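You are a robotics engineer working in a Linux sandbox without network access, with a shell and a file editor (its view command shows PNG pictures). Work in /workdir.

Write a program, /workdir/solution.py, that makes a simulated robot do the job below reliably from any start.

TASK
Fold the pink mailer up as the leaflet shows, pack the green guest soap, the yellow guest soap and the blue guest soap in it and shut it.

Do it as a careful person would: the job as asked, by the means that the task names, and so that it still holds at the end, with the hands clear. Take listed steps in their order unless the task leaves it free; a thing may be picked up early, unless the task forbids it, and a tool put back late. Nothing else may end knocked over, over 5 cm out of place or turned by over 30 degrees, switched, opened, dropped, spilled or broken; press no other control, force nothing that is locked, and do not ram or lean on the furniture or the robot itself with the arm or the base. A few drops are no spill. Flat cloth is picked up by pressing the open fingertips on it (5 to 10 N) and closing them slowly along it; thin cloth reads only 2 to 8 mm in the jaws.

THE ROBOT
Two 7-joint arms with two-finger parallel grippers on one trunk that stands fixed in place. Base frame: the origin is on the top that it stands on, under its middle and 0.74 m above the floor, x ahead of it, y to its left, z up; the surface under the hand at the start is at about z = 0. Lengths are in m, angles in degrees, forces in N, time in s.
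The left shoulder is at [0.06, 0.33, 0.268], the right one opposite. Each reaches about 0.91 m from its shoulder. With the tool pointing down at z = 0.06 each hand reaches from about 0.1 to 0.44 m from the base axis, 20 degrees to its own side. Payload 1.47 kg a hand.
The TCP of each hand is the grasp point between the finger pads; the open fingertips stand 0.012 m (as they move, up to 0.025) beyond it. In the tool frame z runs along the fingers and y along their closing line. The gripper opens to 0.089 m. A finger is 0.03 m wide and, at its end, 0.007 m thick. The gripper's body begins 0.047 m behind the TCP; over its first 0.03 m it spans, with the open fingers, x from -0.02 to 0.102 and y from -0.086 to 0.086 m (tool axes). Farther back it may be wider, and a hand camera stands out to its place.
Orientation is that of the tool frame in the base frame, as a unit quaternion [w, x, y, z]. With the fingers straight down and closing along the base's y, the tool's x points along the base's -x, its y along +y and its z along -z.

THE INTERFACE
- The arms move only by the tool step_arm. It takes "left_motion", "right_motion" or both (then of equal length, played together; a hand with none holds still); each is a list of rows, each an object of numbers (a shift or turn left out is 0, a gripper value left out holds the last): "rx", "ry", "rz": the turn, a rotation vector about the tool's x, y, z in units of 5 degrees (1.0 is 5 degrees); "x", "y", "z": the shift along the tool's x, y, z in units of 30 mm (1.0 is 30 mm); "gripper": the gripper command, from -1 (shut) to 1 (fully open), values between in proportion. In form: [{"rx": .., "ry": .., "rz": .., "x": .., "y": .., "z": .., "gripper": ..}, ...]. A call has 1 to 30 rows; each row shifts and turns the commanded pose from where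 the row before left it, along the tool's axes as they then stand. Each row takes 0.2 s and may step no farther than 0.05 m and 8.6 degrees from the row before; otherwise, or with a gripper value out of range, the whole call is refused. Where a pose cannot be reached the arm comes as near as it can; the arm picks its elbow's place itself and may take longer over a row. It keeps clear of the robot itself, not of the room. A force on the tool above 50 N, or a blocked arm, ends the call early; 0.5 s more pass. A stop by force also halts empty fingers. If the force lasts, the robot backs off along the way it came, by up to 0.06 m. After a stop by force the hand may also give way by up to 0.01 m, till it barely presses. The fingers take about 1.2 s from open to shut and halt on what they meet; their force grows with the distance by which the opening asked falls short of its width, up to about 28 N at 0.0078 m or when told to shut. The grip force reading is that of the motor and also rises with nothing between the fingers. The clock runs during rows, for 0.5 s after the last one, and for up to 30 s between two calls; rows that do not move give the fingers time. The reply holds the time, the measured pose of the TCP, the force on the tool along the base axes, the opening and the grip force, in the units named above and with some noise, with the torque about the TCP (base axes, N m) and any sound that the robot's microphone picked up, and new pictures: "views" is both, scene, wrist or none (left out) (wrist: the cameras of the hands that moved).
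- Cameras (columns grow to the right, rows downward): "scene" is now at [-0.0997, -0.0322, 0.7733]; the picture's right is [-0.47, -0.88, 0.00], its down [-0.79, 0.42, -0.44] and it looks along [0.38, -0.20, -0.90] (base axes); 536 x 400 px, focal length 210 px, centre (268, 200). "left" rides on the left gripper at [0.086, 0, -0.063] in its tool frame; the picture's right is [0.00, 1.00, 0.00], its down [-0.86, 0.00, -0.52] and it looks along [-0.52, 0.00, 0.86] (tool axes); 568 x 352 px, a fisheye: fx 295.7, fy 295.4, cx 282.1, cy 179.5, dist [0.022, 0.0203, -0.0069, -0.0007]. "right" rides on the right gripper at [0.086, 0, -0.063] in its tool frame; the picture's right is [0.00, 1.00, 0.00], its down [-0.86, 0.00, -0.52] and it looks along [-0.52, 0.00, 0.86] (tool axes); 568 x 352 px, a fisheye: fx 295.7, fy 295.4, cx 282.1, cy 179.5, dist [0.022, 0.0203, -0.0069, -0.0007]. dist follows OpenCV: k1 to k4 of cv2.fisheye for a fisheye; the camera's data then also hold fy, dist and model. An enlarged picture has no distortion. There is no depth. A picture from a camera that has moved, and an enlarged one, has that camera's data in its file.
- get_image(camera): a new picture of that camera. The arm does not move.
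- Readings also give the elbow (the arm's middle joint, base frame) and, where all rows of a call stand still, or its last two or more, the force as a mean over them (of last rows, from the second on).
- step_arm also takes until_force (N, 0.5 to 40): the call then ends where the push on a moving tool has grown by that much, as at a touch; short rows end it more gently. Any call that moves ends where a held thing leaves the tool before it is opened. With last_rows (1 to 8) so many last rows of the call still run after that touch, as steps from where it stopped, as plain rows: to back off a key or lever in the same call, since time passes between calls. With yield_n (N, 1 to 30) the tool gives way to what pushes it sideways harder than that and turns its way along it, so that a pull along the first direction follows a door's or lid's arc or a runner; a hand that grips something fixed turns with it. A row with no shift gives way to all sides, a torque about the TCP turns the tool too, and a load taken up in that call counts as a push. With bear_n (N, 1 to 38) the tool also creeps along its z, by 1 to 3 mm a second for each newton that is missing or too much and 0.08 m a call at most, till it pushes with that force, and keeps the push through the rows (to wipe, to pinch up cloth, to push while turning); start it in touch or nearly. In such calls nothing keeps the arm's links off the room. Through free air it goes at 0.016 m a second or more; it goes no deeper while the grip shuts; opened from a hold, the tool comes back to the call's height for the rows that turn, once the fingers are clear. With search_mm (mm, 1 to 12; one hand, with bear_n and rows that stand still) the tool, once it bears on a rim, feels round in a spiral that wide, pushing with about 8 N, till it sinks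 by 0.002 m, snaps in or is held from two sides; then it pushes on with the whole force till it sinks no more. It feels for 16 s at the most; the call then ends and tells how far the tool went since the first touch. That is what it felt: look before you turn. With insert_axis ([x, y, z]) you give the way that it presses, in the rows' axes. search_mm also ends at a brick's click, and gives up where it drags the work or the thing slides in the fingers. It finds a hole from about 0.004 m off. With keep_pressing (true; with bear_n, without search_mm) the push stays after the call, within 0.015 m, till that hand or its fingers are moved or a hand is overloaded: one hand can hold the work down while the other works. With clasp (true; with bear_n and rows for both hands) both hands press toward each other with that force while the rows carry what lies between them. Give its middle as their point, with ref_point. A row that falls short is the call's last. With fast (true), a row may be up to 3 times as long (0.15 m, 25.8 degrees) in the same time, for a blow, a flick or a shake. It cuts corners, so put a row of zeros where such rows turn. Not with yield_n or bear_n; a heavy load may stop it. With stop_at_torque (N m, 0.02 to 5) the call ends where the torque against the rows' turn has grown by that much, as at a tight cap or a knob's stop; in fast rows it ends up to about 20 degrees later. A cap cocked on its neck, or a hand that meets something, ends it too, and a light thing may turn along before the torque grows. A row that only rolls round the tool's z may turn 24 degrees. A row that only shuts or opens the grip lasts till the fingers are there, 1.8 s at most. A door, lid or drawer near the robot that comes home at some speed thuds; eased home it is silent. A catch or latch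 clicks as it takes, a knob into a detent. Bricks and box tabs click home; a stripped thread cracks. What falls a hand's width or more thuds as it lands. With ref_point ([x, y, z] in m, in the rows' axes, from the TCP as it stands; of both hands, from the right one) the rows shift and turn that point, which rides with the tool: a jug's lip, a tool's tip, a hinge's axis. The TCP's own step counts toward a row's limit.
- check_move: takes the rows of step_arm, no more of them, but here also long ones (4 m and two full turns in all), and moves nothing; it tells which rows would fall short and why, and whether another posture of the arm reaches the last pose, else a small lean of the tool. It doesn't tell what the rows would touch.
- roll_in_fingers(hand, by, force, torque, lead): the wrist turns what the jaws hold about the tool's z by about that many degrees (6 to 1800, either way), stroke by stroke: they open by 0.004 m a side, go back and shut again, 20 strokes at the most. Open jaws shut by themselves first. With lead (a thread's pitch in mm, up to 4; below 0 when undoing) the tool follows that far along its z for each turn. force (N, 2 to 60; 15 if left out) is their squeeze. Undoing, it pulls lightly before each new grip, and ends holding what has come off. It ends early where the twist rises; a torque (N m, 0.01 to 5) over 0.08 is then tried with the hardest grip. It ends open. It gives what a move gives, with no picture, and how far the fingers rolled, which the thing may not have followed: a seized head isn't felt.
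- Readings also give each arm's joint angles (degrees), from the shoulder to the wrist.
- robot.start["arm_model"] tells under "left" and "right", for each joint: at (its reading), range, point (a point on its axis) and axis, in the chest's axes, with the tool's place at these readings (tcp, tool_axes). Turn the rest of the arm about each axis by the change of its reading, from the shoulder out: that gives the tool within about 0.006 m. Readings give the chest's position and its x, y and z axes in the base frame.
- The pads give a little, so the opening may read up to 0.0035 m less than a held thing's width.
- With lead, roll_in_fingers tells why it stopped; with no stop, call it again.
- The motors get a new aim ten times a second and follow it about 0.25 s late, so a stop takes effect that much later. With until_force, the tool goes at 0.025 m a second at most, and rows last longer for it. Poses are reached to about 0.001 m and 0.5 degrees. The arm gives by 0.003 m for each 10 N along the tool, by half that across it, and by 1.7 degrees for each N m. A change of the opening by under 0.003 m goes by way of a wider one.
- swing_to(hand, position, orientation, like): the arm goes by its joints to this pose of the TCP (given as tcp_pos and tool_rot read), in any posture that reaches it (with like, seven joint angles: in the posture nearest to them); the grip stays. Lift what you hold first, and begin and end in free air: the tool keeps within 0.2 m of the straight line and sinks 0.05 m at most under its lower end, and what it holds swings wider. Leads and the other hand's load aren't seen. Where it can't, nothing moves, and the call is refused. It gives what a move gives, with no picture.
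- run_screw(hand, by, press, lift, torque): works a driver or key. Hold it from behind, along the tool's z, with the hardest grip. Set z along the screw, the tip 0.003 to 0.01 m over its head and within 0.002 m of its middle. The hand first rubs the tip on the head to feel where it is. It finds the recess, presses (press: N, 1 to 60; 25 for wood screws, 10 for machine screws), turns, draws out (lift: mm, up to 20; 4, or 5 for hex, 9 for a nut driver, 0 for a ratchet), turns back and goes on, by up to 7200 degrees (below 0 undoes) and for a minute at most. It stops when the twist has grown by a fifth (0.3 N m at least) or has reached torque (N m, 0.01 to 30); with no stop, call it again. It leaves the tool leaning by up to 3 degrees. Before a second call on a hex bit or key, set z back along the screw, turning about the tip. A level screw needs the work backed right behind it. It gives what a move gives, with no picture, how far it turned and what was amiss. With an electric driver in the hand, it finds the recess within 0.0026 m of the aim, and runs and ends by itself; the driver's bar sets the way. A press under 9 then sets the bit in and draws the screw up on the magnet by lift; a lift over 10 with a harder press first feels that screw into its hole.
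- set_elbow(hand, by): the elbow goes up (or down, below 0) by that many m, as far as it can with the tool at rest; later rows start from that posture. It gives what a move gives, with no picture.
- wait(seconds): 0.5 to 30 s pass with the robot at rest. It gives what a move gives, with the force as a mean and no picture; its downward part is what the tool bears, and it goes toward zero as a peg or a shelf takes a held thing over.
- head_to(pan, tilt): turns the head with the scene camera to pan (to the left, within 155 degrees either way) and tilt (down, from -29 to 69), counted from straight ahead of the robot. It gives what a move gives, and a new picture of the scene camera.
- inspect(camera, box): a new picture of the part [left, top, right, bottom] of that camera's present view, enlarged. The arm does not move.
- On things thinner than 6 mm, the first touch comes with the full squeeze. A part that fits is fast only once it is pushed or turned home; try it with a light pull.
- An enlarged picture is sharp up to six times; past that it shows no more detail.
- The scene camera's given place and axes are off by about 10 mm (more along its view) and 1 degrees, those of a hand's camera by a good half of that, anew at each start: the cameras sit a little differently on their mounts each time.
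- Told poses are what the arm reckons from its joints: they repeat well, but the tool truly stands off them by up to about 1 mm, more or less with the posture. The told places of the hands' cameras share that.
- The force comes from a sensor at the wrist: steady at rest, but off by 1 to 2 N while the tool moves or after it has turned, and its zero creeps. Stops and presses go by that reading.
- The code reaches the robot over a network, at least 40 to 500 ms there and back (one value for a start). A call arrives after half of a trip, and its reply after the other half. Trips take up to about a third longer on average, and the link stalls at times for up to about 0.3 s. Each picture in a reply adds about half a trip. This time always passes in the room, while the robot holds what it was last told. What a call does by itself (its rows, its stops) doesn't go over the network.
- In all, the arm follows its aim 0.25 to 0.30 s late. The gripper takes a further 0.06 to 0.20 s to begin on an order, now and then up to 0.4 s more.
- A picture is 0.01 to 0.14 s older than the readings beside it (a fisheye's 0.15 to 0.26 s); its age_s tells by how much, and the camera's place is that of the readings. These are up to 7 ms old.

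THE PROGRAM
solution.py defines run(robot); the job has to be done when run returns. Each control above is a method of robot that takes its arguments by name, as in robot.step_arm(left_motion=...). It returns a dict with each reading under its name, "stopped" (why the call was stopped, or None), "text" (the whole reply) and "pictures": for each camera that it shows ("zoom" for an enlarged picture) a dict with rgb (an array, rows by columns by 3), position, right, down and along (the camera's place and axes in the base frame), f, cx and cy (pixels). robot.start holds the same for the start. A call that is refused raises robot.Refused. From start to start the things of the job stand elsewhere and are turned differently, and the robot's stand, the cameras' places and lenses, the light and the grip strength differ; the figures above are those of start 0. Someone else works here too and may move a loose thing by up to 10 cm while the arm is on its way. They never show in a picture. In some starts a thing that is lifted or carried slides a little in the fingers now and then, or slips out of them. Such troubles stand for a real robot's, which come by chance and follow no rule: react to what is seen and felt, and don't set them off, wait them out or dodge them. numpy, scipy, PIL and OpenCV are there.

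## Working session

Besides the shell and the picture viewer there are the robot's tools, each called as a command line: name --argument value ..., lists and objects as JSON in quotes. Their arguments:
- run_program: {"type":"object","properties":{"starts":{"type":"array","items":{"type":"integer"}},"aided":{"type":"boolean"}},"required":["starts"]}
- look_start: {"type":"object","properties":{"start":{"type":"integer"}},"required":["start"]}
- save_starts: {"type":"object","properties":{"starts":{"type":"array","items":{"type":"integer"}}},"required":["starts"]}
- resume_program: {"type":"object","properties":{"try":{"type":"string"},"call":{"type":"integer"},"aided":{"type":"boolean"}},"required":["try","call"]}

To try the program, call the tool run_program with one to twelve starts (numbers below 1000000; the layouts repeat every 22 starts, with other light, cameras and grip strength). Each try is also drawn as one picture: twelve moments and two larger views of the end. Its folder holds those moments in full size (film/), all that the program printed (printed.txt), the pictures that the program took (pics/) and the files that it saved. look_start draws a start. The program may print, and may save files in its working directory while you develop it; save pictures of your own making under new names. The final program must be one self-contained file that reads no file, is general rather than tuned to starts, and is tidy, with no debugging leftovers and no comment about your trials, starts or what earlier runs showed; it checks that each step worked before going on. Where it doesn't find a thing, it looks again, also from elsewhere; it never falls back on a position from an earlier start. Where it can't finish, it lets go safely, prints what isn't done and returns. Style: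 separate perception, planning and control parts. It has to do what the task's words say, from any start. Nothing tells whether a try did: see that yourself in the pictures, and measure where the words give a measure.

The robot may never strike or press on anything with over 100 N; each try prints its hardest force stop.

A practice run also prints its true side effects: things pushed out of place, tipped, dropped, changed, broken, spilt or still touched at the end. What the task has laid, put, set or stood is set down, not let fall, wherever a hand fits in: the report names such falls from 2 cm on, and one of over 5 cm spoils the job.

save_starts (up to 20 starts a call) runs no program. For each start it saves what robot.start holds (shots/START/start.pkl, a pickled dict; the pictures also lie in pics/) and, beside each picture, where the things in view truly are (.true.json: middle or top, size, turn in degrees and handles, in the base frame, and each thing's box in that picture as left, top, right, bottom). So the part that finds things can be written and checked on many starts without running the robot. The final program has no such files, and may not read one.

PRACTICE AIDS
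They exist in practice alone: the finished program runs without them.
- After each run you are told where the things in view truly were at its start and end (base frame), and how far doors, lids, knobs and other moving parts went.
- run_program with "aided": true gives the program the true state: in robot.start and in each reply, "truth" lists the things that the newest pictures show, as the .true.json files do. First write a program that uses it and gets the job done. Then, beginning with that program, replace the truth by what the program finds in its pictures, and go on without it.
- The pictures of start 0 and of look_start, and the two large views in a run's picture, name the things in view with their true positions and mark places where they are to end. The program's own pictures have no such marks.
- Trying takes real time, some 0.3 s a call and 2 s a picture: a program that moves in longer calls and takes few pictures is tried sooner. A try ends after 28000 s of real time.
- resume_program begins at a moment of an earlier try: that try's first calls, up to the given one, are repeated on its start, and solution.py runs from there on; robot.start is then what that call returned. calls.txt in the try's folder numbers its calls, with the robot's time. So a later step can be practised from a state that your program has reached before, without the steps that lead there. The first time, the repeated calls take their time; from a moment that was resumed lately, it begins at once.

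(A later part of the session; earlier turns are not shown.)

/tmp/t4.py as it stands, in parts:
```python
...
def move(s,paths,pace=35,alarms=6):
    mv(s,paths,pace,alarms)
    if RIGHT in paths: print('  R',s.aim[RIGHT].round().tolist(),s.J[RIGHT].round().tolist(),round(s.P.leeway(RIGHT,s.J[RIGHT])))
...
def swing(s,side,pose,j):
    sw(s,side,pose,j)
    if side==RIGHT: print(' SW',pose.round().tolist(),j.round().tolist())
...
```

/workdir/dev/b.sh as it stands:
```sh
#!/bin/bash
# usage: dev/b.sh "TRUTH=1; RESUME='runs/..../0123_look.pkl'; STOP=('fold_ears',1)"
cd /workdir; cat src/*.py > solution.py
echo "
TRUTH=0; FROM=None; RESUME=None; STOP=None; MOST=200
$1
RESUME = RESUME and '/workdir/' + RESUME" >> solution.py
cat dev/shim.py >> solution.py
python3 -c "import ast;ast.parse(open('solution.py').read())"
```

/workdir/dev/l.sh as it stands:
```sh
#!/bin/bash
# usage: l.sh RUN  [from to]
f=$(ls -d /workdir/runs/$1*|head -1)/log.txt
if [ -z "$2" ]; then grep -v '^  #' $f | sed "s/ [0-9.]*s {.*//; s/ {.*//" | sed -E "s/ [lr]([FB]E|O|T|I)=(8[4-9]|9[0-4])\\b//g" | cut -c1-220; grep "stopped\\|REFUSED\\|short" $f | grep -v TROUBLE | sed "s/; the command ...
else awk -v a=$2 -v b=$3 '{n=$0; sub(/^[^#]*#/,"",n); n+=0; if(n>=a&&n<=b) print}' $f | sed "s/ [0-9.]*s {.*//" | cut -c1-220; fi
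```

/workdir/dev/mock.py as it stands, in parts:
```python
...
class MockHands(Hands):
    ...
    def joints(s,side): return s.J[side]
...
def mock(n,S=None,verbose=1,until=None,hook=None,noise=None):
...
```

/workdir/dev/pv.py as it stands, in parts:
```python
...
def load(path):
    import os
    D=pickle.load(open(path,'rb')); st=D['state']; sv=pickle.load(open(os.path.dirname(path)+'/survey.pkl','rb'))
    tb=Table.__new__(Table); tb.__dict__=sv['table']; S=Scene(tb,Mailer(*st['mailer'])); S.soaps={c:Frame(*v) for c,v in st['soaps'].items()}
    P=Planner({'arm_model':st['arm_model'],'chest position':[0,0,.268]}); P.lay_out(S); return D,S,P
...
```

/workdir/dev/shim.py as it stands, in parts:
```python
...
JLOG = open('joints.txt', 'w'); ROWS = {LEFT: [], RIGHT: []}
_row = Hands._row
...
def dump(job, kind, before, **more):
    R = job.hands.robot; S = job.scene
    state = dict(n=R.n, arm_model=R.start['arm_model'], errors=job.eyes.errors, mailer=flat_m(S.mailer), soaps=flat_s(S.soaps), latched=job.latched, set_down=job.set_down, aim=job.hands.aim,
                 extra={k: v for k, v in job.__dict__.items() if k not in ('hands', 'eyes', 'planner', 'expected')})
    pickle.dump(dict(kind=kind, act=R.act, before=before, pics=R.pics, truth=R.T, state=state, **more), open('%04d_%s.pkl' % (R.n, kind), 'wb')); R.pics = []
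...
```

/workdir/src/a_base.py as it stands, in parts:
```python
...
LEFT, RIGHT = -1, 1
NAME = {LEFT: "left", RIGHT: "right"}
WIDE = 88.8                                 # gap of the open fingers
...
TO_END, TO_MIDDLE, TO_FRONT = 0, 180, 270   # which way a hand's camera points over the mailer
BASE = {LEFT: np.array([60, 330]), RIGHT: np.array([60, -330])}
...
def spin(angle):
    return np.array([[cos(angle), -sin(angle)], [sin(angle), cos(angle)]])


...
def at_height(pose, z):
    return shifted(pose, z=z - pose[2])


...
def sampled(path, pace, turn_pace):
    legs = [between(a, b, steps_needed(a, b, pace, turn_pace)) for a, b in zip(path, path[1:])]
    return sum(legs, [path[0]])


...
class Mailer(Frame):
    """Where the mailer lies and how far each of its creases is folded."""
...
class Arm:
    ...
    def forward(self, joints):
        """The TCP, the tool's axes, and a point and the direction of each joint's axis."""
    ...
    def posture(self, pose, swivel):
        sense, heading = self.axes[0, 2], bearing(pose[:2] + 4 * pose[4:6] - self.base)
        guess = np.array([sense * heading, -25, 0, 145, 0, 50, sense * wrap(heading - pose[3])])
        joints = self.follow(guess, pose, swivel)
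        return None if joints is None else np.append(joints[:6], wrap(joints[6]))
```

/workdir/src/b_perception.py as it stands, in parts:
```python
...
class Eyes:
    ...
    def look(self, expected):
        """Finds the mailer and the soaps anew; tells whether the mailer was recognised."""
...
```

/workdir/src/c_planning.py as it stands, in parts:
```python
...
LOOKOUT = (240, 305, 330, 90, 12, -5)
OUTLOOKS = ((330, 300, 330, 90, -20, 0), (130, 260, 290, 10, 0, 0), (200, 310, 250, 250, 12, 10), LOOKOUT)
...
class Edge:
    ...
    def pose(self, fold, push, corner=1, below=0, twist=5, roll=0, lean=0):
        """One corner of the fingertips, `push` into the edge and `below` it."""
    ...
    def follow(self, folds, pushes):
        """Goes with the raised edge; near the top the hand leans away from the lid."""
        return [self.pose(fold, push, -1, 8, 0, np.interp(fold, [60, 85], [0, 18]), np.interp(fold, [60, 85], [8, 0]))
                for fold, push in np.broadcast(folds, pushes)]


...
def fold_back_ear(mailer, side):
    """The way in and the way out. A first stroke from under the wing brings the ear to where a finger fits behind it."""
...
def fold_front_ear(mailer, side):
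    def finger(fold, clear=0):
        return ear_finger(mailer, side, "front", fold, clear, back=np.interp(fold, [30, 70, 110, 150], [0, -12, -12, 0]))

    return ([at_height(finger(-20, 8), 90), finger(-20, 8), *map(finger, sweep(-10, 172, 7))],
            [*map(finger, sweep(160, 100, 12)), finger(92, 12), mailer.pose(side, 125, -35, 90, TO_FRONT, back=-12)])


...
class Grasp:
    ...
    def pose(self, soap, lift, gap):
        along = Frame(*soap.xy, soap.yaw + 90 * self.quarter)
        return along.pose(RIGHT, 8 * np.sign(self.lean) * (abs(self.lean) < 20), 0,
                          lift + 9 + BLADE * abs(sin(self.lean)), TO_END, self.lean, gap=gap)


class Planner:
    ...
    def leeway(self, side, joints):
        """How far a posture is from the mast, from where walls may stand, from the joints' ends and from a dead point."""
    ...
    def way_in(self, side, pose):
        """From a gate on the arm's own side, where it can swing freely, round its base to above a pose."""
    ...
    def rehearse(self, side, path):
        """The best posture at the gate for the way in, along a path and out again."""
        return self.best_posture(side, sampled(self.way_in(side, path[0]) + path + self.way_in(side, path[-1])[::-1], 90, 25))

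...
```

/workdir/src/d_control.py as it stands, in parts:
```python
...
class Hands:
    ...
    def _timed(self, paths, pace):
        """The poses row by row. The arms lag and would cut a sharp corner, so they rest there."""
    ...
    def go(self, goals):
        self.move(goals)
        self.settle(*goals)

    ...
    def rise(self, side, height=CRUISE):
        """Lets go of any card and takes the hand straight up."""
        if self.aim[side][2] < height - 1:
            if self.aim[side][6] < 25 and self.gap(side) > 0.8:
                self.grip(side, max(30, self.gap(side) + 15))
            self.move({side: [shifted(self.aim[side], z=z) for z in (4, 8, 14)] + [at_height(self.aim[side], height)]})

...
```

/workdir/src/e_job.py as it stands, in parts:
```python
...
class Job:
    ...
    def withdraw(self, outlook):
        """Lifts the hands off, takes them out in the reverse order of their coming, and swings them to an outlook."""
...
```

```bash
cd /workdir; dev/l.sh 088_start9 274 287; tail -12 runs/089_start9/joints.txt; dev/l.sh 088_start12 66 70;  dev/l.sh 088_start12 167 170; dev/l.sh 088_start12 236 239; dev/l.sh 088_start19 411 416
```

```text
  #274 step_ t610 l[-76.2,-19.9,57.3] F[0,0,0] g88.8 r[295.0,53.7,330.1] F[0,0,1] g0.0 
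  #276 step_ t612 l[-75.6,-19.7,12.2] F[0,0,0] g88.8 r[295.0,53.7,330.1] F[0,0,1] g0.0 
  #277 step_ t615 l[-75.1,-19.2,2.5] F[-4,-6,20] g89.3 r[295.0,53.7,330.1] F[0,0,1] g0.0 
  #278 step_ t616 l[-75.7,-19.1,2.6] F[-1,2,14] g89.3 r[295.0,53.7,330.1] F[0,0,1] g0.0 
  #279 step_ t617 l[-75.6,-19.2,2.4] F[-1,-3,20] g89.3 r[295.0,53.7,330.1] F[0,0,2] g0.0 
  #280 swing t619 l[-75.7,-19.2,2.4] F[-1,-2,20] g89.3 r[336.2,84.7,249.8] F[0,0,1] g0.0 
  #281 step_ t622 l[-75.7,-19.1,2.4] F[-1,-2,20] g89.3 r[168.4,85.8,249.9] F[0,0,1] g0.0 
  #282 step_ t624 l[-75.7,-19.0,2.4] F[-2,-2,20] g89.3 r[168.7,86.6,60.7] F[0,0,1] g0.0 
  #283 step_ t624 l[-75.7,-19.0,2.4] F[-1,-2,20] g89.3 r[167.5,85.2,61.9] F[1,0,1] g0.0 
  #284 step_ t625 l[-75.7,-19.0,2.4] F[-1,-2,20] g89.3 r[167.6,86.3,61.0] F[0,0,1] g0.0 
  #285 step_ t629 l[-75.6,-19.0,3.0] F[1,-1,3] g88.8 r[168.9,87.6,59.7] F[0,0,0] g0.0 the right forearm leant on something, up to 135 N | stopped in row 4 (right hand): the arm was blocked (forearm on something outside);
  #286 step_ t632 l[-76.4,-19.3,3.2] F[1,-1,1] g88.8 r[167.8,87.0,107.9] F[1,1,1] g0.0 the right forearm leant on something, up to 23 N | stopped in row 8 (right hand): the arm was blocked; the commanded pose is now the 
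  #287 step_ t634 l[-76.3,-19.1,3.3] F[0,-1,0] g88.8 r[166.3,85.3,115.5] F[1,0,1] g0.0 the right forearm leant on something, up to 46 N | stopped in row 4 (right hand): the arm was blocked (forearm on something outside);
#12 survey swing r [-10.8, -52.5, 35.3, 134.5, 27.2, 91.8, 93.4] lee 42 err 0 
#16 survey swing l [-5.8, -35.6, 15.9, 139.2, 22.1, 84.6, -157.3] lee 23 err 4 
#17 survey swing r [-5.8, -35.5, 15.8, 139.3, 22.3, 84.6, -157.5] lee 23 err 4 
#21 survey swing l [-22.0, -53.3, 16.7, 136.6, 26.0, 92.6, -9.8] lee 52 err 0 
#22 survey swing r [-22.0, -53.7, 16.6, 136.8, 26.2, 92.5, -9.5] lee 51 err 0 
#31 survey swing r [-13.3, -42.6, 16.7, 149.4, -40.1, 75.5, -79.2] lee 77 err 2 
#32 survey step_ r [-21.3, -39.3, 3.6, 149.9, -52.1, 62.5, -85.6] lee 26 err 0 
#33 survey step_ r [-13.2, -42.9, 16.7, 149.8, -40.4, 75.3, -78.9] lee 76 err 1 
#34 survey swing r [-21.9, -53.4, 16.5, 136.6, 26.1, 92.7, -9.5] lee 52 err 0 
#35 survey swing r [10.9, -39.9, -0.7, 143.6, -0.4, 76.2, -82.0] lee 75 err 1 
#36 survey step_ r [31.1, -30.4, -15.8, 144.8, 33.9, 65.3, -117.7] lee 40 err 0 
#37 survey step_ r [39.0, -4.8, -21.4, 154.6, 59.8, 43.7, -152.2] lee 87 err 1 
  #66 step_ t122 l[-26.4,117.8,5.7] F[3,0,2] g0.0 r[257.1,32.5,3.0] F[-4,2,6] g0.0 
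  #67 step_ t125 l[-7.2,170.0,144.1] F[1,0,-2] g0.0 r[250.1,2.6,148.9] F[0,0,0] g0.0 
  #68 step_ t127 l[-6.4,169.7,249.6] F[1,1,-2] g0.0 r[250.1,2.5,148.8] F[0,0,0] g0.0 
  #69 step_ t130 l[-6.4,169.8,249.3] F[1,0,-2] g0.0 r[249.2,1.5,249.5] F[0,0,0] g0.0 
  #70 step_ t133 l[-6.4,169.8,249.2] F[1,1,-2] g0.0 r[461.0,-73.1,248.2] F[0,0,-1] g0.0 the right forearm leant on something, up to 18 N
  #167 step_ t349 l[29.5,123.6,249.7] F[-1,0,0] g0.0 r[198.8,10.6,2.5] F[0,-2,23] g0.0 
  #168 step_ t352 l[-182.4,146.7,249.7] F[0,0,0] g0.0 r[198.8,10.6,2.5] F[1,-2,22] g0.0 
  #169 step_ t355 l[-181.9,147.0,249.7] F[0,0,0] g0.0 r[205.0,7.0,248.5] F[0,0,0] g0.0 the right forearm leant on something, up to 32 N
  #170 step_ t359 l[-181.9,147.1,249.7] F[0,0,0] g0.0 r[378.5,146.7,250.3] F[0,0,-1] g0.0 the right forearm leant on something, up to 30 N
  #236 step_ t528 l[-69.8,-86.5,74.7] F[0,0,0] g0.0 r[43.7,16.9,3.1] F[3,3,35] g89.7 
  #237 step_ t531 l[-70.4,-86.0,249.7] F[-1,0,1] g0.0 r[43.6,16.8,3.1] F[4,3,35] g89.7 
  #238 step_ t534 l[-269.9,95.1,250.1] F[0,1,0] g0.0 r[43.6,16.8,3.0] F[4,2,36] g89.7 
  #239 step_ t537 l[-269.6,95.1,249.8] F[0,1,0] g0.0 r[47.6,12.2,123.6] F[0,0,0] g88.8 the right forearm leant on something, up to 21 N | stopped in row 10 (right hand): the arm was blocked (forearm on something outside)
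  #411 wait t827 l[-44.6,16.9,3.2] F[-4,5,31] g89.7 r[71.3,-28.1,26.7] F[3,-7,7] g0.0 
  #412 step_ t830 l[-44.6,16.8,3.2] F[-4,5,31] g89.7 r[70.5,-86.0,74.6] F[0,0,0] g0.0 
  #413 step_ t832 l[-44.5,16.7,3.2] F[-4,5,30] g89.7 r[71.0,-86.6,249.3] F[0,-1,0] g0.0 
  #414 step_ t836 l[-44.5,16.6,3.2] F[-4,4,30] g89.7 r[266.5,98.9,249.9] F[-1,-1,-1] g0.0 
  #415 step_ t840 l[-49.9,11.5,249.8] F[0,0,-1] g88.9 r[266.5,98.9,249.8] F[-1,-1,-1] g0.0 
  #416 step_ t845 l[-272.8,96.4,250.5] F[1,1,0] g88.9 r[266.5,98.9,249.8] F[-1,-1,-1] g0.0 the left forearm leant on something, up to 103 N | stopped in row 14 (left hand): the arm was blocked (forearm on something outsi
```

```bash
cd /workdir && cat > /tmp/t5.py <<'EOF'
exec(open('dev/mock.py').read())
np.set_printoptions(linewidth=200,suppress=True)
J=mock(12,until='park_one',verbose=0); P=J.planner
print(P.low,P.high)
def opts(side,path):
    arm=P.arms[side]; print('chosen',P.rehearse(side,path))
    for sw in (-30,-20,-10,0,10,20,30,40,55):
        poses=sampled(P.way_in(side, path[0]) + path + P.way_in(side, path[-1])[::-1],30,7); j=arm.posture(poses[0],sw); L=[]; JJ=[]
        for p in poses:
            j=arm.follow(j,p); L.append(P.leeway(side,j)); JJ.append(j)
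        JJ=np.array(JJ); e=np.array([arm.forward(j)[2][3] for j in JJ]); print(sw,round(min(L)),'mid',JJ[len(JJ)//2].round(),'min',JJ.min(0).round(),'max',JJ.max(0).round(),'elbow y',e[:,1].min().round())
M=Mailer(236,13,-91)
opts(RIGHT,[M.pose(RIGHT, 45, 16, 57, TO_FRONT, back=-6, gap=WIDE),M.pose(RIGHT, 45, 16, 3, TO_FRONT, back=-6, gap=WIDE)])
M=Mailer(190,100,-90)
opts(RIGHT,[M.pose(RIGHT, 200,10, 57, TO_FRONT),M.pose(RIGHT, 200,10, 3, TO_FRONT)])
EOF
python3 /tmp/t5.py 2>&1 | sed 's/\. / /g; s/\.\]/]/g' | cut -c1-200
```

```text
[-260 -437] [590 929]
chosen (np.float64(26.20511737679044), array([ -13.37,  -42.07,   18.11,  145.02,   12.41,   75.93, -134.48]))
-30 -134 mid [  74    5  -16  155  -13   17 -108] min [  47  -46  -28  137  -20   17 -111] max [  75    5  -12  155  -12   79 -100] elbow y -479.0
-20 -91 mid [  56    5    1  155  -18   17 -105] min [  32  -42  -18  137  -18   17 -117] max [  59    5    3  155   -4   76 -105] elbow y -433.0
-10 -54 mid [  39    6   17  155  -22   18 -101] min [  17  -40   -8  137  -22   18 -124] max [  45    6   21  155    3   75 -101] elbow y -396.0
0 -25 mid [ 24   6  32 155 -27  19 -98] min [   4  -40    0  137  -27   19 -130] max [ 34   6  38 155  10  74 -98] elbow y -371.0
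10 -2 mid [  7   8  47 154 -34  20 -93] min [  -7  -41    8  137  -34   20 -136] max [ 22   8  57 155  18  75 -93] elbow y -349.0
20 -27 mid [ -56  -11  120  155   15   17 -129] min [ -56  -42   17  136   -6   17 -140] max [  11   -3  120  156   24   76 -114] elbow y -323.0
30 33 mid [ -40  -24  109  153   46   24 -151] min [ -40  -46   25  136   18   24 -151] max [   0  -23  109  153   46   79 -140] elbow y -292.0
40 24 mid [ -30  -51  100  149   73   47 -168] min [ -40  -57   35  134   27   47 -168] max [ -13  -51  100  150   73   83 -150] elbow y -238.0
55 0 mid [ -26  -85   94  148   90   78 -172] min [ -60  -85   45  132   40   78 -172] max [ -25  -66   94  148   90   99 -165] elbow y -161.0
chosen (np.float64(17.949029631570056), array([ -27.45,  -46.03,   27.47,  142.53,   19.67,   80.65, -142.26]))
-30 -137 mid [  75  -11  -19  169  -10   22 -114] min [  47  -46  -28  142  -20   22 -114] max [  75  -11  -11  169   -8   81 -100] elbow y -491.0
-20 -113 mid [  60  -11   -1  170   -1   21 -121] min [  34  -42  -18  143  -12   21 -121] max [  60  -11   -1  170   -0   78 -108] elbow y -467.0
-10 -88 mid [  46  -11   15  169    8   21 -127] min [  20  -43   -8  143   -6   21 -128] max [  48  -11   15  169   10   78 -116] elbow y -442.0
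0 -65 mid [  34  -12   29  169   16   22 -132] min [   9  -45    0  143    0   22 -135] max [  38  -12   29  169   19   79 -121] elbow y -418.0
10 -39 mid [  22  -14   44  169   25   23 -138] min [  -2  -47    8  143    6   23 -142] max [  28  -14   44  169   28   81 -127] elbow y -391.0
20 -4 mid [   6  -19   63  167   39   27 -148] min [ -15  -52   18  143   12   27 -150] max [  16  -19   63  167   41   84 -134] elbow y -354.0
30 18 mid [  -8  -34   81  165   61   39 -163] min [ -27  -58   27  142   19   39 -163] max [   6  -34   81  165   61   89 -142] elbow y -314.0
40 -1 mid [ -12  -59   87  163   77   62 -173] min [ -42  -68   35  141   27   62 -173] max [  -5  -52   87  163   77   96 -151] elbow y -265.0
55 -14 mid [ -14  -91   88  162   89   91 -176] min [ -61  -91   44  139   39   91 -177] max [ -14  -66   88  162   89  110 -165] elbow y -208.0
```

```bash
cd /workdir && grep -B1 -A1 "ACT #27[01]" runs/088_start9/log.txt | cut -c1-200; ls runs/088_start9/*look.pkl | tail -2; cat > /tmp/m.py <<'EOF'
def main(J):
    H=J.hands; P=J.planner; R=H.robot; arm=P.arms[RIGHT]; P.low[1]=-533
    for s in NAME: H.rise(s,330)
    J.withdraw(OUTLOOKS[0]); J.withdraw(LOOKOUT)
    def pol(r,h,z,tw): return np.array([*(BASE[RIGHT]+spin(h)[:,0]*r),z,h-tw,0,0,0.])
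    def sweep_(name,poses,sw=20):
        R.act=name
        try:
            H.swing(RIGHT,at_height(poses[0],250),arm.posture(at_height(poses[0],250),sw))
            for p in poses: H.move({RIGHT:p})
        except Trouble as e: print(name,e)
        H.rise(RIGHT)
    sweep_('A',[pol(r,30,60,0) for r in range(300,179,-12)])
    sweep_('B',[pol(330,20,100,t) for t in range(-120,-170,-5)])
    def dry(name,path,j=None,n=1):
        R.act=name
        try:
            gate,*way=P.way_in(RIGHT,path[0]); H.swing(RIGHT,gate,P.rehearse(RIGHT,path)[1] if j is None else arm.posture(gate,j)); H.move({RIGHT:way})
            for p in path[:n]: H.go({RIGHT:p})
            H.rise(RIGHT); H.move({RIGHT:P.way_in(RIGHT,H.aim[RIGHT])[::-1]})
        except Trouble as e: print(name,e)
    import glob
    D=pickle.load(open(sorted(glob.glob('/workdir/runs/088_start9/*look.pkl'))[-1],'rb')); M=Mailer(*D['state']['mailer'])
    dry('C',[p for s in (fold_back_ear(M,1),fold_front_ear(M,1)) for q in s for p in q])
    M=Mailer(236,13,-91)
    for sw in (20,30): dry('D%d'%sw,[M.pose(RIGHT, 45, 16, z, TO_FRONT, back=-6, gap=WIDE) for z in (57,8)],sw,2)
    M=Mailer(190,100,-90)
    for sw in (20,30): dry('E%d'%sw,[M.pose(RIGHT, 200,10, z, TO_FRONT) for z in (57,8)],sw,2)
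EOF
dev/b.sh "MOST=100
$(cat /tmp/m.py)"
```

```text
TRUE      (252,54,-90.0) F=90 B=89 L=8 lFE=-13 lBE=-12 rFE=-14 rBE=-12 {'g': [214, 475, -135], 'y': [58, 537, -12], 'b': [382, -273, -170]}
ACT #270 fold_ears [1]
  #271 step_ t603 l[-183.8,53.0,324.0] F[-1,0,0] g72.8 r[295.0,53.7,330.1] F[0,0,1] g0.0 
runs/088_start9/0245_look.pkl
runs/088_start9/0270_look.pkl
```

run_program --starts '[19]' --aided true

```text
start 19: the program ran to its end; ended at 122 s after 67 calls; force stops 0; side effects: none; picture: runs/090_start19/film.png
truly, at the start (base frame, m): pink mailer middle [0.211, -0.078, 0.002], turned 102.0 degrees; green guest soap middle [0.201, -0.417, 0.01], turned -145.0 degrees; pink mailer inside top [0.207, -0.078, 0.003], turned 102.0 degrees; yellow guest soap middle [0.29, -0.405, 0.01], turned 84.0 degrees; blue guest soap middle [0.225, 0.336, 0.01], turned 30.0 degrees; pink mailer front wall middle [0.287, -0.061, 0.002], turned to 0.0 degrees (shut 90.0, open 0.0); pink mailer left front ear middle [0.313, -0.18, 0.002], turned to -0.0 degrees (shut 90.0, open 0.0); pink mailer right front ear middle [0.26, 0.058, 0.002], turned to -0.0 degrees (shut 90.0, open 0.0); pink mailer left outer wall middle [0.239, -0.204, 0.002], turned to -0.0 degrees (shut 90.0, open 0.0); pink mailer left wall top middle [0.246, -0.234, 0.002], turned to -0.0 degrees (shut 90.0, open 0.0); pink mailer left inner wall middle [0.252, -0.262, 0.002], turned to 0.0 degrees (shut 90.0, open 0.0); pink mailer right outer wall middle [0.183, 0.049, 0.002], turned to -0.0 degrees (shut 90.0, open 0.0); pink mailer right wall top middle [0.177, 0.079, 0.002], turned to 0.0 degrees (shut 90.0, open 0.0); coffee soap bar middle [-0.028, -0.48, 0.029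], turned 88.0 degrees; pink mailer back wall middle [0.135, -0.094, 0.002], turned to -0.0 degrees (shut 90.0, open 0.0); pink mailer right inner wall middle [0.171, 0.107, 0.002], turned to 0.0 degrees (shut 90.0, open 0.0)
truly, at the end (base frame, m): pink mailer middle [0.211, -0.078, 0.002], turned 102.0 degrees; green guest soap middle [0.201, -0.417, 0.01], turned -145.0 degrees; pink mailer inside top [0.207, -0.078, 0.003], turned 102.0 degrees; yellow guest soap middle [0.29, -0.405, 0.01], turned 84.0 degrees; blue guest soap middle [0.225, 0.336, 0.01], turned 30.0 degrees; pink mailer left inner wall middle [0.252, -0.262, 0.002], turned to 0.0 degrees (shut 90.0, open 0.0); pink mailer left wall top middle [0.246, -0.234, 0.002], turned to -0.0 degrees (shut 90.0, open 0.0); pink mailer left front ear middle [0.313, -0.18, 0.002], turned to -0.0 degrees (shut 90.0, open 0.0); pink mailer left outer wall middle [0.239, -0.204, 0.002], turned to -0.0 degrees (shut 90.0, open 0.0); pink mailer left back ear middle [0.163, -0.213, 0.002], turned to 0.0 degrees (shut 90.0, open 0.0); pink mailer front wall middle [0.287, -0.061, 0.002], turned to 0.0 degrees (shut 90.0, open 0.0); pink mailer left lid wing middle [0.084, -0.219, 0.002], turned to 0.0 degrees (shut 90.0, open 0.0); pink mailer back wall middle [0.135, -0.094, 0.002], turned to -0.0 degrees (shut 90.0, open 0.0); pink mailer right inner wall middle [0.171, 0.107, 0.002], turned to 0.0 degrees (shut 90.0, open 0.0); pink mailer right front ear middle [0.26, 0.058, 0.002], turned to -0.0 degrees (shut 90.0, open 0.0); pink mailer right wall top middle [0.177, 0.079, 0.002], turned to 0.0 degrees (shut 90.0, open 0.0)
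truly, parts that move: pink mailer front wall turns from 90 (shut) to 0 (open) degrees: 0 at the start, 0 to 0 on the way, 0 at the end; pink mailer left front ear turns from 90 (shut) to 0 (open) degrees: -0 at the start, -0 to -0 on the way, -0 at the end; pink mailer right front ear turns from 90 (shut) to 0 (open) degrees: -0 at the start, -0 to -0 on the way, -0 at the end; pink mailer left outer wall turns from 90 (shut) to 0 (open) degrees: -0 at the start, -0 to -0 on the way, -0 at the end; pink mailer left wall top turns from 90 (shut) to 0 (open) degrees: -0 at the start, -0 to -0 on the way, -0 at the end; pink mailer left inner wall turns from 90 (shut) to 0 (open) degrees: 0 at the start, 0 to 0 on the way, 0 at the end; pink mailer right outer wall turns from 90 (shut) to 0 (open) degrees: -0 at the start, -0 to -0 on the way, -0 at the end; pink mailer right wall top turns from 90 (shut) to 0 (open) degrees: 0 at the start, 0 to 0 on the way, 0 at the end
A a pose is out of reach
The mailer is folded, packed and shut.
```

```bash
cd /workdir && sed 's/\.[0-9]\([],]\)/\1/g; s/, / /g; s/ step_ r//' runs/090_start19/joints.txt | tail -n +7; grep "short\|leant" runs/090_start19/log.txt | cut -c1-250
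```

```text
#7  swing l [-21 -53 16 136 25 92 -9] lee 52 err 0 
#8  swing r [-22 -53 16 136 25 92 -9] lee 52 err 0 
#9 A swing r [7 -37 17 140 11 75 -11] lee 94 err 1 
#10 A [7 -19 24 161 13 37 -9] lee 74 err 1 
#11 A [8 -22 23 163 14 37 -10] lee 65 err 0 
#12 A [9 -24 23 165 15 38 -11] lee 56 err 0 
#13 A [10 -27 22 168 16 39 -11] lee 48 err 0 
#14 A [12 -31 22 170 17 40 -12] lee 38 err 0 
#15 A [13 -34 21 172 18 41 -12] lee 30 err 0 
#16 A [14 -38 20 174 18 43 -12] lee 22 err 0 
#17 A [15 -43 20 176 19 46 -12] lee 13 err 0 
#18 A [16 -47 19 178 19 48 -12] lee 4 err 0 
#19 A [17 -52 19 180 19 51 -12] lee -4 err 0 
#20 A [17 -53 20 181 20 52 -13] lee -4 err 1 
#21 A [10 -62 11 152 10 89 -13] lee 15 err 0 
#22 B swing r [-2 -30 18 136 9 73 -129] lee 120 err 0 
#23 B [-1 -19 21 153 10 45 -127] lee 106 err 2 
#24 B [-0 -19 20 153 9 44 -132] lee 106 err 0 
#25 B [0 -19 19 153 9 44 -137] lee 106 err 0 
#26 B [1 -18 18 153 8 44 -141] lee 106 err 0 
#27 B [0 -19 20 153 9 44 -147] lee 106 err 2 
#28 B [0 -18 19 153 9 44 -152] lee 88 err 0 
#29 B [1 -18 18 153 8 44 -156] lee 70 err 0 
#30 B [2 -18 17 153 8 44 -161] lee 51 err 0 
#31 B [3 -18 16 153 7 44 -166] lee 32 err 0 
#32 B [4 -18 15 153 7 44 -170] lee 14 err 0 
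#33 B [4 -29 12 136 6 73 -171] lee 11 err 0 
#34 C swing r [10 -39 -0 143 -0 76 -81] lee 75 err 1 
#35 C [31 -31 -15 145 33 64 -117] lee 36 err 0 
#36 C [40 -5 -22 155 60 43 -152] lee 86 err 1 
#37 C [31 -31 -16 146 33 64 -117] lee 35 err 2 
#38 C [12 -39 -1 143 -1 76 -80] lee 71 err 0 
#39 D20 [12 -39 -1 145 -1 74 -80] lee 71 err 0 
#40 D20 swing r [-10 -41 15 145 10 75 -132] lee 79 err 3 
#41 D20 [12 -35 39 136 18 69 -137] lee 93 err 0 
#42 D20 [0 -11 61 154 10 28 -125] lee 63 err 1 
#43 D20 [-7 10 61 153 -38 22 -89] lee 60 err 2 
#44 D20 [12 -35 39 136 18 69 -138] lee 94 err 2 
#45 D20 [-10 -41 15 145 10 75 -132] lee 79 err 0 
#46 D30 swing r [-22 -44 24 144 17 77 -139] lee 81 err 4 pred [-27 -46 28 144 20 79 -142] 
#47 D30 [0 -42 47 135 27 73 -145] lee 70 err 0 
#48 D30 [-14 -23 79 153 33 33 -142] lee 43 err 1 
#49 D30 [-41 -18 108 153 33 21 -141] lee 45 err 1 
#50 D30 [2 -41 46 136 25 72 -144] lee 73 err 1 
#51 D30 [-20 -43 22 144 16 77 -138] lee 80 err 0 
#52 E20 [-20 -43 22 143 15 79 -138] lee 79 err 0 
#53 E20 swing r [-10 -41 15 143 10 77 -132] lee 79 err 3 
#54 E20 [17 -50 29 143 22 83 -145] lee 48 err 0 
#55 E20 [17 -33 47 165 35 44 -147] lee 57 err 1 
#56 E20 [18 -32 47 166 36 42 -147] lee 55 err 1 
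#57 E20 [17 -33 47 165 35 43 -147] lee 56 err 0 
#58 E20 [12 -18 55 167 34 27 -144] lee 49 err 1 
#59 E20 [16 -50 29 143 22 83 -145] lee 47 err 0 
#60 E20 [-11 -41 15 143 10 77 -132] lee 79 err 0 
#61 E30 swing r [-23 -44 24 142 17 79 -139] lee 81 err 4 pred [-27 -46 27 143 20 81 -142] 
#62 E30 [6 -55 35 142 28 87 -153] lee 30 err 0 
#63 E30 [5 -42 60 164 48 51 -156] lee 54 err 0 
#64 E30 [22 -15 43 168 25 24 -138] lee 46 err 31 pred [-3 -29 74 166 54 36 -158] 
#65 E30 [25 -47 24 144 18 80 -140] lee 59 err 1 
#66 E30 [-1 -40 9 143 6 76 -127] lee 80 err 0 
  #20 step_ t28 l[305.5,240.0,330.0] F[4,-2,2] g0.0 r[225.0,-234.5,59.8] F[0,3,-1] g0.0 right hand out of reach, approached as far as the arm can: row 1 (row 1: the arm would meet the robot's body; short by 0.011 m and 0.0 degrees)
```

```bash
cd /workdir && dev/b.sh "RESUME='runs/088_start9/0270_look.pkl'; MOST=1"
```

```text
(no output)
```

resume_program --try "088_start9" --call 270 --aided true

```text
start 9: the program ran to its end; ended at 637 s after 20 calls; force stops 0; side effects: mailer is still touched; mailer left side is still touched; picture: runs/091_start9/film.png
truly, at the start (base frame, m): pink mailer middle [0.11, 0.151, 0.002], turned -95.0 degrees; green guest soap middle [0.214, 0.475, 0.01], turned -135.0 degrees; pink mailer inside top [0.114, 0.15, 0.003], turned -95.0 degrees; yellow guest soap middle [0.058, 0.537, 0.01], turned -12.0 degrees; blue guest soap middle [0.22, -0.076, 0.01], turned -143.0 degrees; mailer leaflet middle [0.456, 0.052, 0.133], turned -100.0 degrees; pink mailer tuck flap middle [0.336, 0.13, 0.002], turned to -0.0 degrees (shut 90.0, open 0.0); pink mailer right lid wing middle [0.254, 0.026, 0.002], turned to 0.0 degrees (shut 90.0, open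 0.0); pink mailer lid middle [0.264, 0.136, 0.002], turned to -0.0 degrees (shut 90.0, open 0.0); pink mailer right back ear middle [0.175, 0.022, 0.002], turned to 0.0 degrees (shut 90.0, open 0.0); pink mailer left lid wing middle [0.275, 0.247, 0.002], turned to 0.0 degrees (shut 90.0, open 0.0); pink mailer back wall middle [0.188, 0.143, 0.002], turned to -0.0 degrees (shut 90.0, open 0.0); coffee soap bar middle [0.378, 0.53, 0.029], turned -92.0 degrees
truly, at the end (base frame, m): pink mailer middle [0.252, 0.054, 0.002], turned -90.0 degrees; green guest soap middle [0.214, 0.475, 0.01], turned -135.0 degrees; pink mailer inside top [0.256, 0.054, 0.003], turned -90.0 degrees; yellow guest soap middle [0.058, 0.537, 0.01], turned -12.0 degrees; blue guest soap middle [0.382, -0.273, 0.01], turned -170.0 degrees; pink mailer left outer wall middle [0.252, 0.184, 0.002], turned to -0.0 degrees (shut 90.0, open 0.0); pink mailer left front ear middle [0.195, 0.176, 0.026], turned to -13.2 degrees (shut 90.0, open 0.0); pink mailer front wall middle [0.199, 0.054, 0.028], turned to 87.4 degrees (shut 90.0, open 0.0); pink mailer left wall top middle [0.253, 0.214, 0.002], turned to 0.1 degrees (shut 90.0, open 0.0); pink mailer right lid wing middle [0.301, -0.057, 0.105], turned to 0.0 degrees (shut 90.0, open 0.0); pink mailer left back ear middle [0.31, 0.176, 0.026], turned to -11.7 degrees (shut 90.0, open 0.0); pink mailer back wall middle [0.305, 0.054, 0.028], turned to 87.4 degrees (shut 90.0, open 0.0); pink mailer left inner wall middle [0.253, 0.243, 0.002], turned to -0.0 degrees (shut 90.0, open 0.0); pink mailer left lid wing middle [0.302, 0.165, 0.105], turned to 0.0 degrees (shut 90.0, open 0.0); pink mailer lid middle [0.301, 0.054, 0.104],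 turned to 7.9 degrees (shut 90.0, open 0.0); pink mailer right back ear middle [0.309, -0.068, 0.026], turned to -11.7 degrees (shut 90.0, open 0.0)
truly, parts that move: pink mailer tuck flap turns from 90 (shut) to 0 (open) degrees: -0 at the start, -0.2 to 3.5 on the way, 0 at the end; pink mailer right lid wing turns from 90 (shut) to 0 (open) degrees: 0 at the start, 0 to 0 on the way, 0 at the end; pink mailer lid turns from 90 (shut) to 0 (open) degrees: -0 at the start, -0 to 19.9 on the way, 7.9 at the end; pink mailer right back ear turns from 90 (shut) to 0 (open) degrees: 0 at the start, -25.3 to 0.1 on the way, -11.7 at the end; pink mailer left lid wing turns from 90 (shut) to 0 (open) degrees: 0 at the start, 0 to 0 on the way, 0 at the end; pink mailer back wall turns from 90 (shut) to 0 (open) degrees: -0 at the start, -0 to 146.7 on the way, 87.4 at the end; pink mailer left back ear turns from 90 (shut) to 0 (open) degrees: 0 at the start, -25.3 to 0 on the way, -11.7 at the end; pink mailer left inner wall turns from 90 (shut) to 0 (open) degrees: 0 at the start, 0 to 0 on the way, -0 at the end
fold ears: stopped in row 4 (right hand): the arm was blocked (forearm on something outside); the commanded pose is now the measured one
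Not done, nor anything after it: stopped in row 9 (right hand): the arm was blocked (forearm on something outside); the commanded pose is now the measured one.

  File "solution.py", line 1471, in let_go
    self.rise(side)
    ~~~~~~~~~^^^^^^
  File "solution.py", line 1466, in rise
    self.move({side: [shifted(self.aim[side], z=z) for z in (4, 8, 14)] + [at_height(self.aim[side], height)]})
    ~~~~~~~~~^^^^^^^^^^^^^^^^^^^^^^^^^^^^^^^^^^^^^^^^^^^^^^^^^^^^^^^^^^^^^^^^^^^^^^^^^^^^^^^^^^^^^^^^^^^^^^^^^^
  File "solution.py", line 1394, in move
    raise Trouble(reply["stopped"] or "a pose is out of reach")
<run_path>.Trouble: stopped in row 4 (right hand): the arm was blocked (forearm on something outside); the commanded pose is now the measured one
```

```bash
cd /workdir; cat > dev/j.sh <<'EOF'
#!/bin/bash
# usage: j.sh RUN_startS [from to]
sed 's/\.[0-9]\([],]\)/\1/g; s/, / /g; s/ step_ / /' $(ls -d /workdir/runs/$1*|head -1)/joints.txt | awk -v a=${2:-0} -v b=${3:-99999} '{n=substr($1,2)+0; if(n>=a&&n<=b) print}'
EOF
chmod +x dev/j.sh; dev/j.sh 091_start9
```

```text
#275 fold_ears l [-21 -53 17 138 26 91 -9] lee 50 err 0 
#276 fold_ears swing l [-10 -41 15 145 10 75 -141] lee 80 err 3 
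#277 fold_ears l [13 -49 26 146 19 80 -152] lee 54 err 1 
#278 fold_ears l [13 -28 42 167 31 38 -153] lee 49 err 1 
#280 fold_ears l [9 -14 47 169 28 23 -150] lee 43 err 1 
#281 fold_ears l [6 -10 49 169 24 19 -147] lee 42 err 2 
#282 fold_ears l [7 -10 49 169 24 19 -147] lee 42 err 2 
#283 fold_ears l [7 -10 49 169 24 18 -147] lee 42 err 2 
#284 fold_ears swing r [10 -39 -0 143 -0 76 -81] lee 75 err 1 
#285 fold_ears r [31 -31 -15 145 34 64 -117] lee 36 err 0 
#286 fold_ears r [39 -5 -22 155 60 43 -152] lee 84 err 1 
#287 fold_ears r [94 -32 -81 160 16 24 -121] lee -33 err 60 pred [40 -6 -22 156 60 43 -152] LEANT
#288 fold_ears r [77 -35 -63 158 12 34 -112] lee -44 err 2 LEANT
#289 fold_ears r [74 -34 -58 158 15 36 -113] lee -36 err 4 LEANT
```

```bash
cd /workdir; cat > /tmp/m.py <<'EOF'
def main(J):
    H=J.hands; P=J.planner; R=H.robot; arm=P.arms[RIGHT]; P.low[1]=-533
    for s in NAME: H.rise(s,330)
    J.withdraw(OUTLOOKS[0]); J.withdraw(LOOKOUT)
    def dry(name,path,j,n,whole=False):
        R.act=name
        try:
            gate,*way=P.way_in(RIGHT,path[0]); H.swing(RIGHT,gate,arm.posture(gate,j)); H.move({RIGHT:way}); H.move({RIGHT:path[0]})
            aim=H.aim[RIGHT]; rows=[_row(H,RIGHT,p) for p in H._timed({RIGHT:path[1:n]},35)[RIGHT][:30]]; H.aim[RIGHT]=aim
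            print(name,R.check_move(right_motion=rows)['text'][:400],file=JLOG)
            if whole: H.move({RIGHT:path[1:n]})
            else:
                for p in sampled(path[:n],10,7)[1:]: H.move({RIGHT:p})
            H.rise(RIGHT); H.move({RIGHT:P.way_in(RIGHT,H.aim[RIGHT])[::-1]})
        except Trouble as e: print(name,e)
    D=pickle.load(open('/workdir/runs/088_start9/0270_look.pkl','rb')); M=Mailer(*D['state']['mailer'])
    path=[p for s in (fold_back_ear(M,1),fold_front_ear(M,1)) for q in s for p in q]
    dry('C',path,0,12); dry('Cw',path,0,2,True); dry('Cww',path,0,12,True); dry('Cwww',path,0,25,True)
    M=Mailer(190,100,-90)
    dry('E30',[M.pose(RIGHT, 200,10, z, TO_FRONT) for z in (57,8)],30,2)
EOF
dev/b.sh "MOST=100
$(cat /tmp/m.py)"
```

```text
(no output)
```

run_program --starts '[19]' --aided true

```text
start 19: the program ran to its end; ended at 118 s after 65 calls; force stops 0; side effects: none; picture: runs/092_start19/film.png
truly, at the start (base frame, m): pink mailer middle [0.211, -0.078, 0.002], turned 102.0 degrees; green guest soap middle [0.201, -0.417, 0.01], turned -145.0 degrees; pink mailer inside top [0.207, -0.078, 0.003], turned 102.0 degrees; yellow guest soap middle [0.29, -0.405, 0.01], turned 84.0 degrees; blue guest soap middle [0.225, 0.336, 0.01], turned 30.0 degrees; pink mailer front wall middle [0.287, -0.061, 0.002], turned to 0.0 degrees (shut 90.0, open 0.0); pink mailer left front ear middle [0.313, -0.18, 0.002], turned to -0.0 degrees (shut 90.0, open 0.0); pink mailer right front ear middle [0.26, 0.058, 0.002], turned to -0.0 degrees (shut 90.0, open 0.0); pink mailer left outer wall middle [0.239, -0.204, 0.002], turned to -0.0 degrees (shut 90.0, open 0.0); pink mailer left wall top middle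 [0.246, -0.234, 0.002], turned to -0.0 degrees (shut 90.0, open 0.0); pink mailer left inner wall middle [0.252, -0.262, 0.002], turned to 0.0 degrees (shut 90.0, open 0.0); pink mailer right outer wall middle [0.183, 0.049, 0.002], turned to -0.0 degrees (shut 90.0, open 0.0); pink mailer right wall top middle [0.177, 0.079, 0.002], turned to 0.0 degrees (shut 90.0, open 0.0); coffee soap bar middle [-0.028, -0.48, 0.029], turned 88.0 degrees; pink mailer back wall middle [0.135, -0.094, 0.002], turned to -0.0 degrees (shut 90.0, open 0.0); pink mailer right inner wall middle [0.171, 0.107, 0.002], turned to 0.0 degrees (shut 90.0, open 0.0)
truly, at the end (base frame, m): pink mailer middle [0.211, -0.078, 0.002], turned 102.0 degrees; green guest soap middle [0.201, -0.417, 0.01], turned -145.0 degrees; pink mailer inside top [0.207, -0.078, 0.003], turned 102.0 degrees; yellow guest soap middle [0.29, -0.405, 0.01], turned 84.0 degrees; blue guest soap middle [0.225, 0.336, 0.01], turned 30.0 degrees; pink mailer left inner wall middle [0.252, -0.262, 0.002], turned to 0.0 degrees (shut 90.0, open 0.0); pink mailer left wall top middle [0.246, -0.234, 0.002], turned to -0.0 degrees (shut 90.0, open 0.0); pink mailer left front ear middle [0.313, -0.18, 0.002], turned to -0.0 degrees (shut 90.0, open 0.0); pink mailer left outer wall middle [0.239, -0.204, 0.002], turned to -0.0 degrees (shut 90.0, open 0.0); pink mailer left back ear middle [0.163, -0.213, 0.002], turned to 0.0 degrees (shut 90.0, open 0.0); pink mailer front wall middle [0.287, -0.061, 0.002], turned to 0.0 degrees (shut 90.0, open 0.0); pink mailer left lid wing middle [0.084, -0.219, 0.002], turned to 0.0 degrees (shut 90.0, open 0.0); pink mailer back wall middle [0.135, -0.094, 0.002], turned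 to -0.0 degrees (shut 90.0, open 0.0); pink mailer right inner wall middle [0.171, 0.107, 0.002], turned to 0.0 degrees (shut 90.0, open 0.0); pink mailer right front ear middle [0.26, 0.058, 0.002], turned to -0.0 degrees (shut 90.0, open 0.0); pink mailer right wall top middle [0.177, 0.079, 0.002], turned to 0.0 degrees (shut 90.0, open 0.0)
truly, parts that move: pink mailer front wall turns from 90 (shut) to 0 (open) degrees: 0 at the start, 0 to 0 on the way, 0 at the end; pink mailer left front ear turns from 90 (shut) to 0 (open) degrees: -0 at the start, -0 to -0 on the way, -0 at the end; pink mailer right front ear turns from 90 (shut) to 0 (open) degrees: -0 at the start, -0 to -0 on the way, -0 at the end; pink mailer left outer wall turns from 90 (shut) to 0 (open) degrees: -0 at the start, -0 to -0 on the way, -0 at the end; pink mailer left wall top turns from 90 (shut) to 0 (open) degrees: -0 at the start, -0 to -0 on the way, -0 at the end; pink mailer left inner wall turns from 90 (shut) to 0 (open) degrees: 0 at the start, 0 to 0 on the way, 0 at the end; pink mailer right outer wall turns from 90 (shut) to 0 (open) degrees: -0 at the start, -0 to -0 on the way, -0 at the end; pink mailer right wall top turns from 90 (shut) to 0 (open) degrees: 0 at the start, 0 to 0 on the way, 0 at the end
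The mailer is folded, packed and shut.
```

```bash
cd /workdir && dev/j.sh 092 | tail -n +9 | cut -c1-250; grep "short\|leant" runs/092_start19/log.txt | cut -c1-250
```

```text
#9 C swing r [10 -39 -0 143 -0 76 -81] lee 76 err 1 
#10 C r [31 -31 -15 145 33 64 -117] lee 36 err 0 
#11 C r [39 -5 -22 155 60 43 -152] lee 86 err 1 
C every row is in reach
#13 C r [40 -4 -21 155 62 42 -153] lee 80 err 0 
#14 C r [41 -2 -21 154 65 42 -155] lee 73 err 0 
#15 C r [41 -0 -20 154 67 41 -157] lee 67 err 0 
#16 C r [42 0 -19 154 70 41 -158] lee 61 err 0 
#17 C r [42 2 -19 153 72 40 -160] lee 55 err 0 
#18 C r [43 4 -18 152 75 40 -161] lee 49 err 0 
#19 C r [43 3 -18 153 75 40 -162] lee 48 err 0 
#20 C r [43 2 -18 155 75 39 -162] lee 48 err 0 
#21 C r [43 1 -18 156 75 39 -162] lee 48 err 0 
#22 C r [43 0 -17 156 75 39 -162] lee 47 err 0 
#23 C r [43 -0 -17 157 76 38 -162] lee 46 err 0 
#24 C r [43 -1 -17 159 76 38 -162] lee 47 err 0 
#25 C r [44 -2 -16 159 77 37 -162] lee 47 err 0 
#26 C r [44 -2 -16 160 78 37 -162] lee 47 err 0 
#27 C r [45 -3 -15 161 78 36 -161] lee 48 err 0 
#28 C r [45 -4 -14 162 80 35 -162] lee 48 err 0 
#29 C r [46 -4 -13 162 81 35 -161] lee 48 err 0 
#30 C r [32 -43 -6 154 37 62 -108] lee 16 err 2 
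#31 C r [7 -39 1 143 1 76 -70] lee 85 err 1 
#32 Cw swing r [11 -40 -1 143 -0 76 -81] lee 74 err 1 
#33 Cw r [31 -31 -16 145 33 65 -117] lee 36 err 0 
#34 Cw r [40 -5 -22 155 60 43 -152] lee 87 err 1 
Cw every row is in reach
#36 Cw r [43 4 -18 152 75 40 -161] lee 49 err 1 
#37 Cw r [34 -31 -13 146 36 61 -114] lee 36 err 3 
#38 Cw r [12 -39 -1 143 -1 76 -76] lee 71 err 0 
#39 Cww swing r [11 -39 -0 143 -0 76 -81] lee 75 err 1 
#40 Cww r [31 -31 -16 145 33 64 -117] lee 36 err 0 
#41 Cww r [40 -5 -22 155 60 43 -152] lee 86 err 1 
Cww every row is in reach
#43 Cww r [47 -4 -14 162 81 35 -162] lee 48 err 2 
#44 Cww r [33 -43 -7 154 37 61 -108] lee 15 err 2 
#45 Cww r [8 -39 1 143 0 76 -70] lee 84 err 0 
#46 Cwww swing r [11 -39 -1 143 -0 76 -81] lee 74 err 1 
#47 Cwww r [31 -31 -16 145 33 64 -117] lee 36 err 0 
#48 Cwww r [40 -5 -22 155 60 43 -152] lee 87 err 1 
Cwww every row is in reach
#50 Cwww r [65 -19 -15 170 -61 25 -74] lee 36 err 67 pred [16 -27 52 176 5 13 -118] 
#51 Cwww r [67 -3 -6 159 -68 25 -56] lee 82 err 0 
#52 Cwww r [77 -37 -6 147 -32 64 -95] lee -20 err 2 
#53 Cwww r [57 -50 -33 141 -25 83 -100] lee -65 err 0 
#54 E30 swing r [-23 -44 24 142 17 79 -139] lee 81 err 4 pred [-27 -46 27 143 20 81 -142] 
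#55 E30 r [6 -55 35 143 28 87 -153] lee 29 err 1 
#56 E30 r [6 -42 60 164 48 51 -156] lee 54 err 0 
E30 every row is in reach
#58 E30 r [5 -39 62 164 49 48 -156] lee 60 err 0 
#59 E30 r [4 -37 64 165 50 45 -156] lee 59 err 0 
#60 E30 r [2 -34 67 165 51 41 -157] lee 58 err 0 
#61 E30 r [0 -31 70 165 52 38 -157] lee 58 err 0 
#62 E30 r [18 -16 47 168 28 25 -140] lee 47 err 26 pred [-2 -28 73 166 52 35 -158] 
#63 E30 r [23 -48 25 144 19 81 -142] lee 58 err 1 
#64 E30 r [-3 -40 10 143 7 77 -128] lee 80 err 1 
```

```bash
cd /workdir && cat > /tmp/m.py <<'EOF'
def main(J):
    H=J.hands; P=J.planner; R=H.robot
    T={t['name']:t for t in R.start['truth']}; m=T['pink mailer']; side=RIGHT if m['yaw']>0 else LEFT; arm=P.arms[side]
    rng=np.random.default_rng(int(abs(m['yaw'])*10)); out=[]
    for s in NAME: H.rise(s,330)
    J.withdraw(OUTLOOKS[0]); J.withdraw(LOOKOUT)
    for n in range(34):
        z=15+135*rng.random()**2; lr,lt=rng.uniform(-28,40),rng.uniform(-30,30); tw=rng.uniform(-150,150); sw=rng.choice([-40,-30,-15,0,15,25,30,35,40,50]); h=15*side
        def pol(r,z,k=1): return np.array([*(BASE[side]+spin(h)[:,0]*r),z,h-tw*side,*(spin(h)@[lr*k,lt*side*k]),0.])
        gate=pol(300,250,0); j=j0=arm.posture(gate,sw); r0=340-4.5*lr
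        for p in sampled([gate,pol(r0,250),pol(r0,z)],35,7): j=j if j is None else arm.follow(j,p)
        while j is not None and j[3]<158: r0-=4; j=arm.follow(j,pol(r0,z))
        if j is None or abs(j[6])>160: continue
        R.act='s%d'%n
        try:
            H.swing(side,gate,j0); H.move({side:[pol(r0+20,250),pol(r0+20,z),pol(r0,z)]})
            for r in np.arange(r0-8,40,-8):
                last=np.array(H.last[NAME[side]+'_joint angles']); pred=arm.follow(arm.follow(last,pol(r,z)),pol(r,z)); why='jump'
                try: H.move({side:pol(r,z)})
                except Trouble: why=H.last['text'].split('\n')[-1][-120:]; why=[l for l in H.last['text'].split('\n') if 'row' in l][0]
                now=np.array(H.last[NAME[side]+'_joint angles'])
                if abs(now-pred).max()>6 or why!='jump': out.append(dict(side=side,ok=last,bad=pred,now=now,why=why,pose=pol(r,z))); break
            H.move({side:[pol(r0+30,z),pol(r0+30,250),gate]})
        except Trouble as e: print(n,str(e)[:80])
        pickle.dump(out,open('edge.pkl','wb'))
EOF
dev/b.sh "MOST=100
$(cat /tmp/m.py)"
```

```text
(no output)
```

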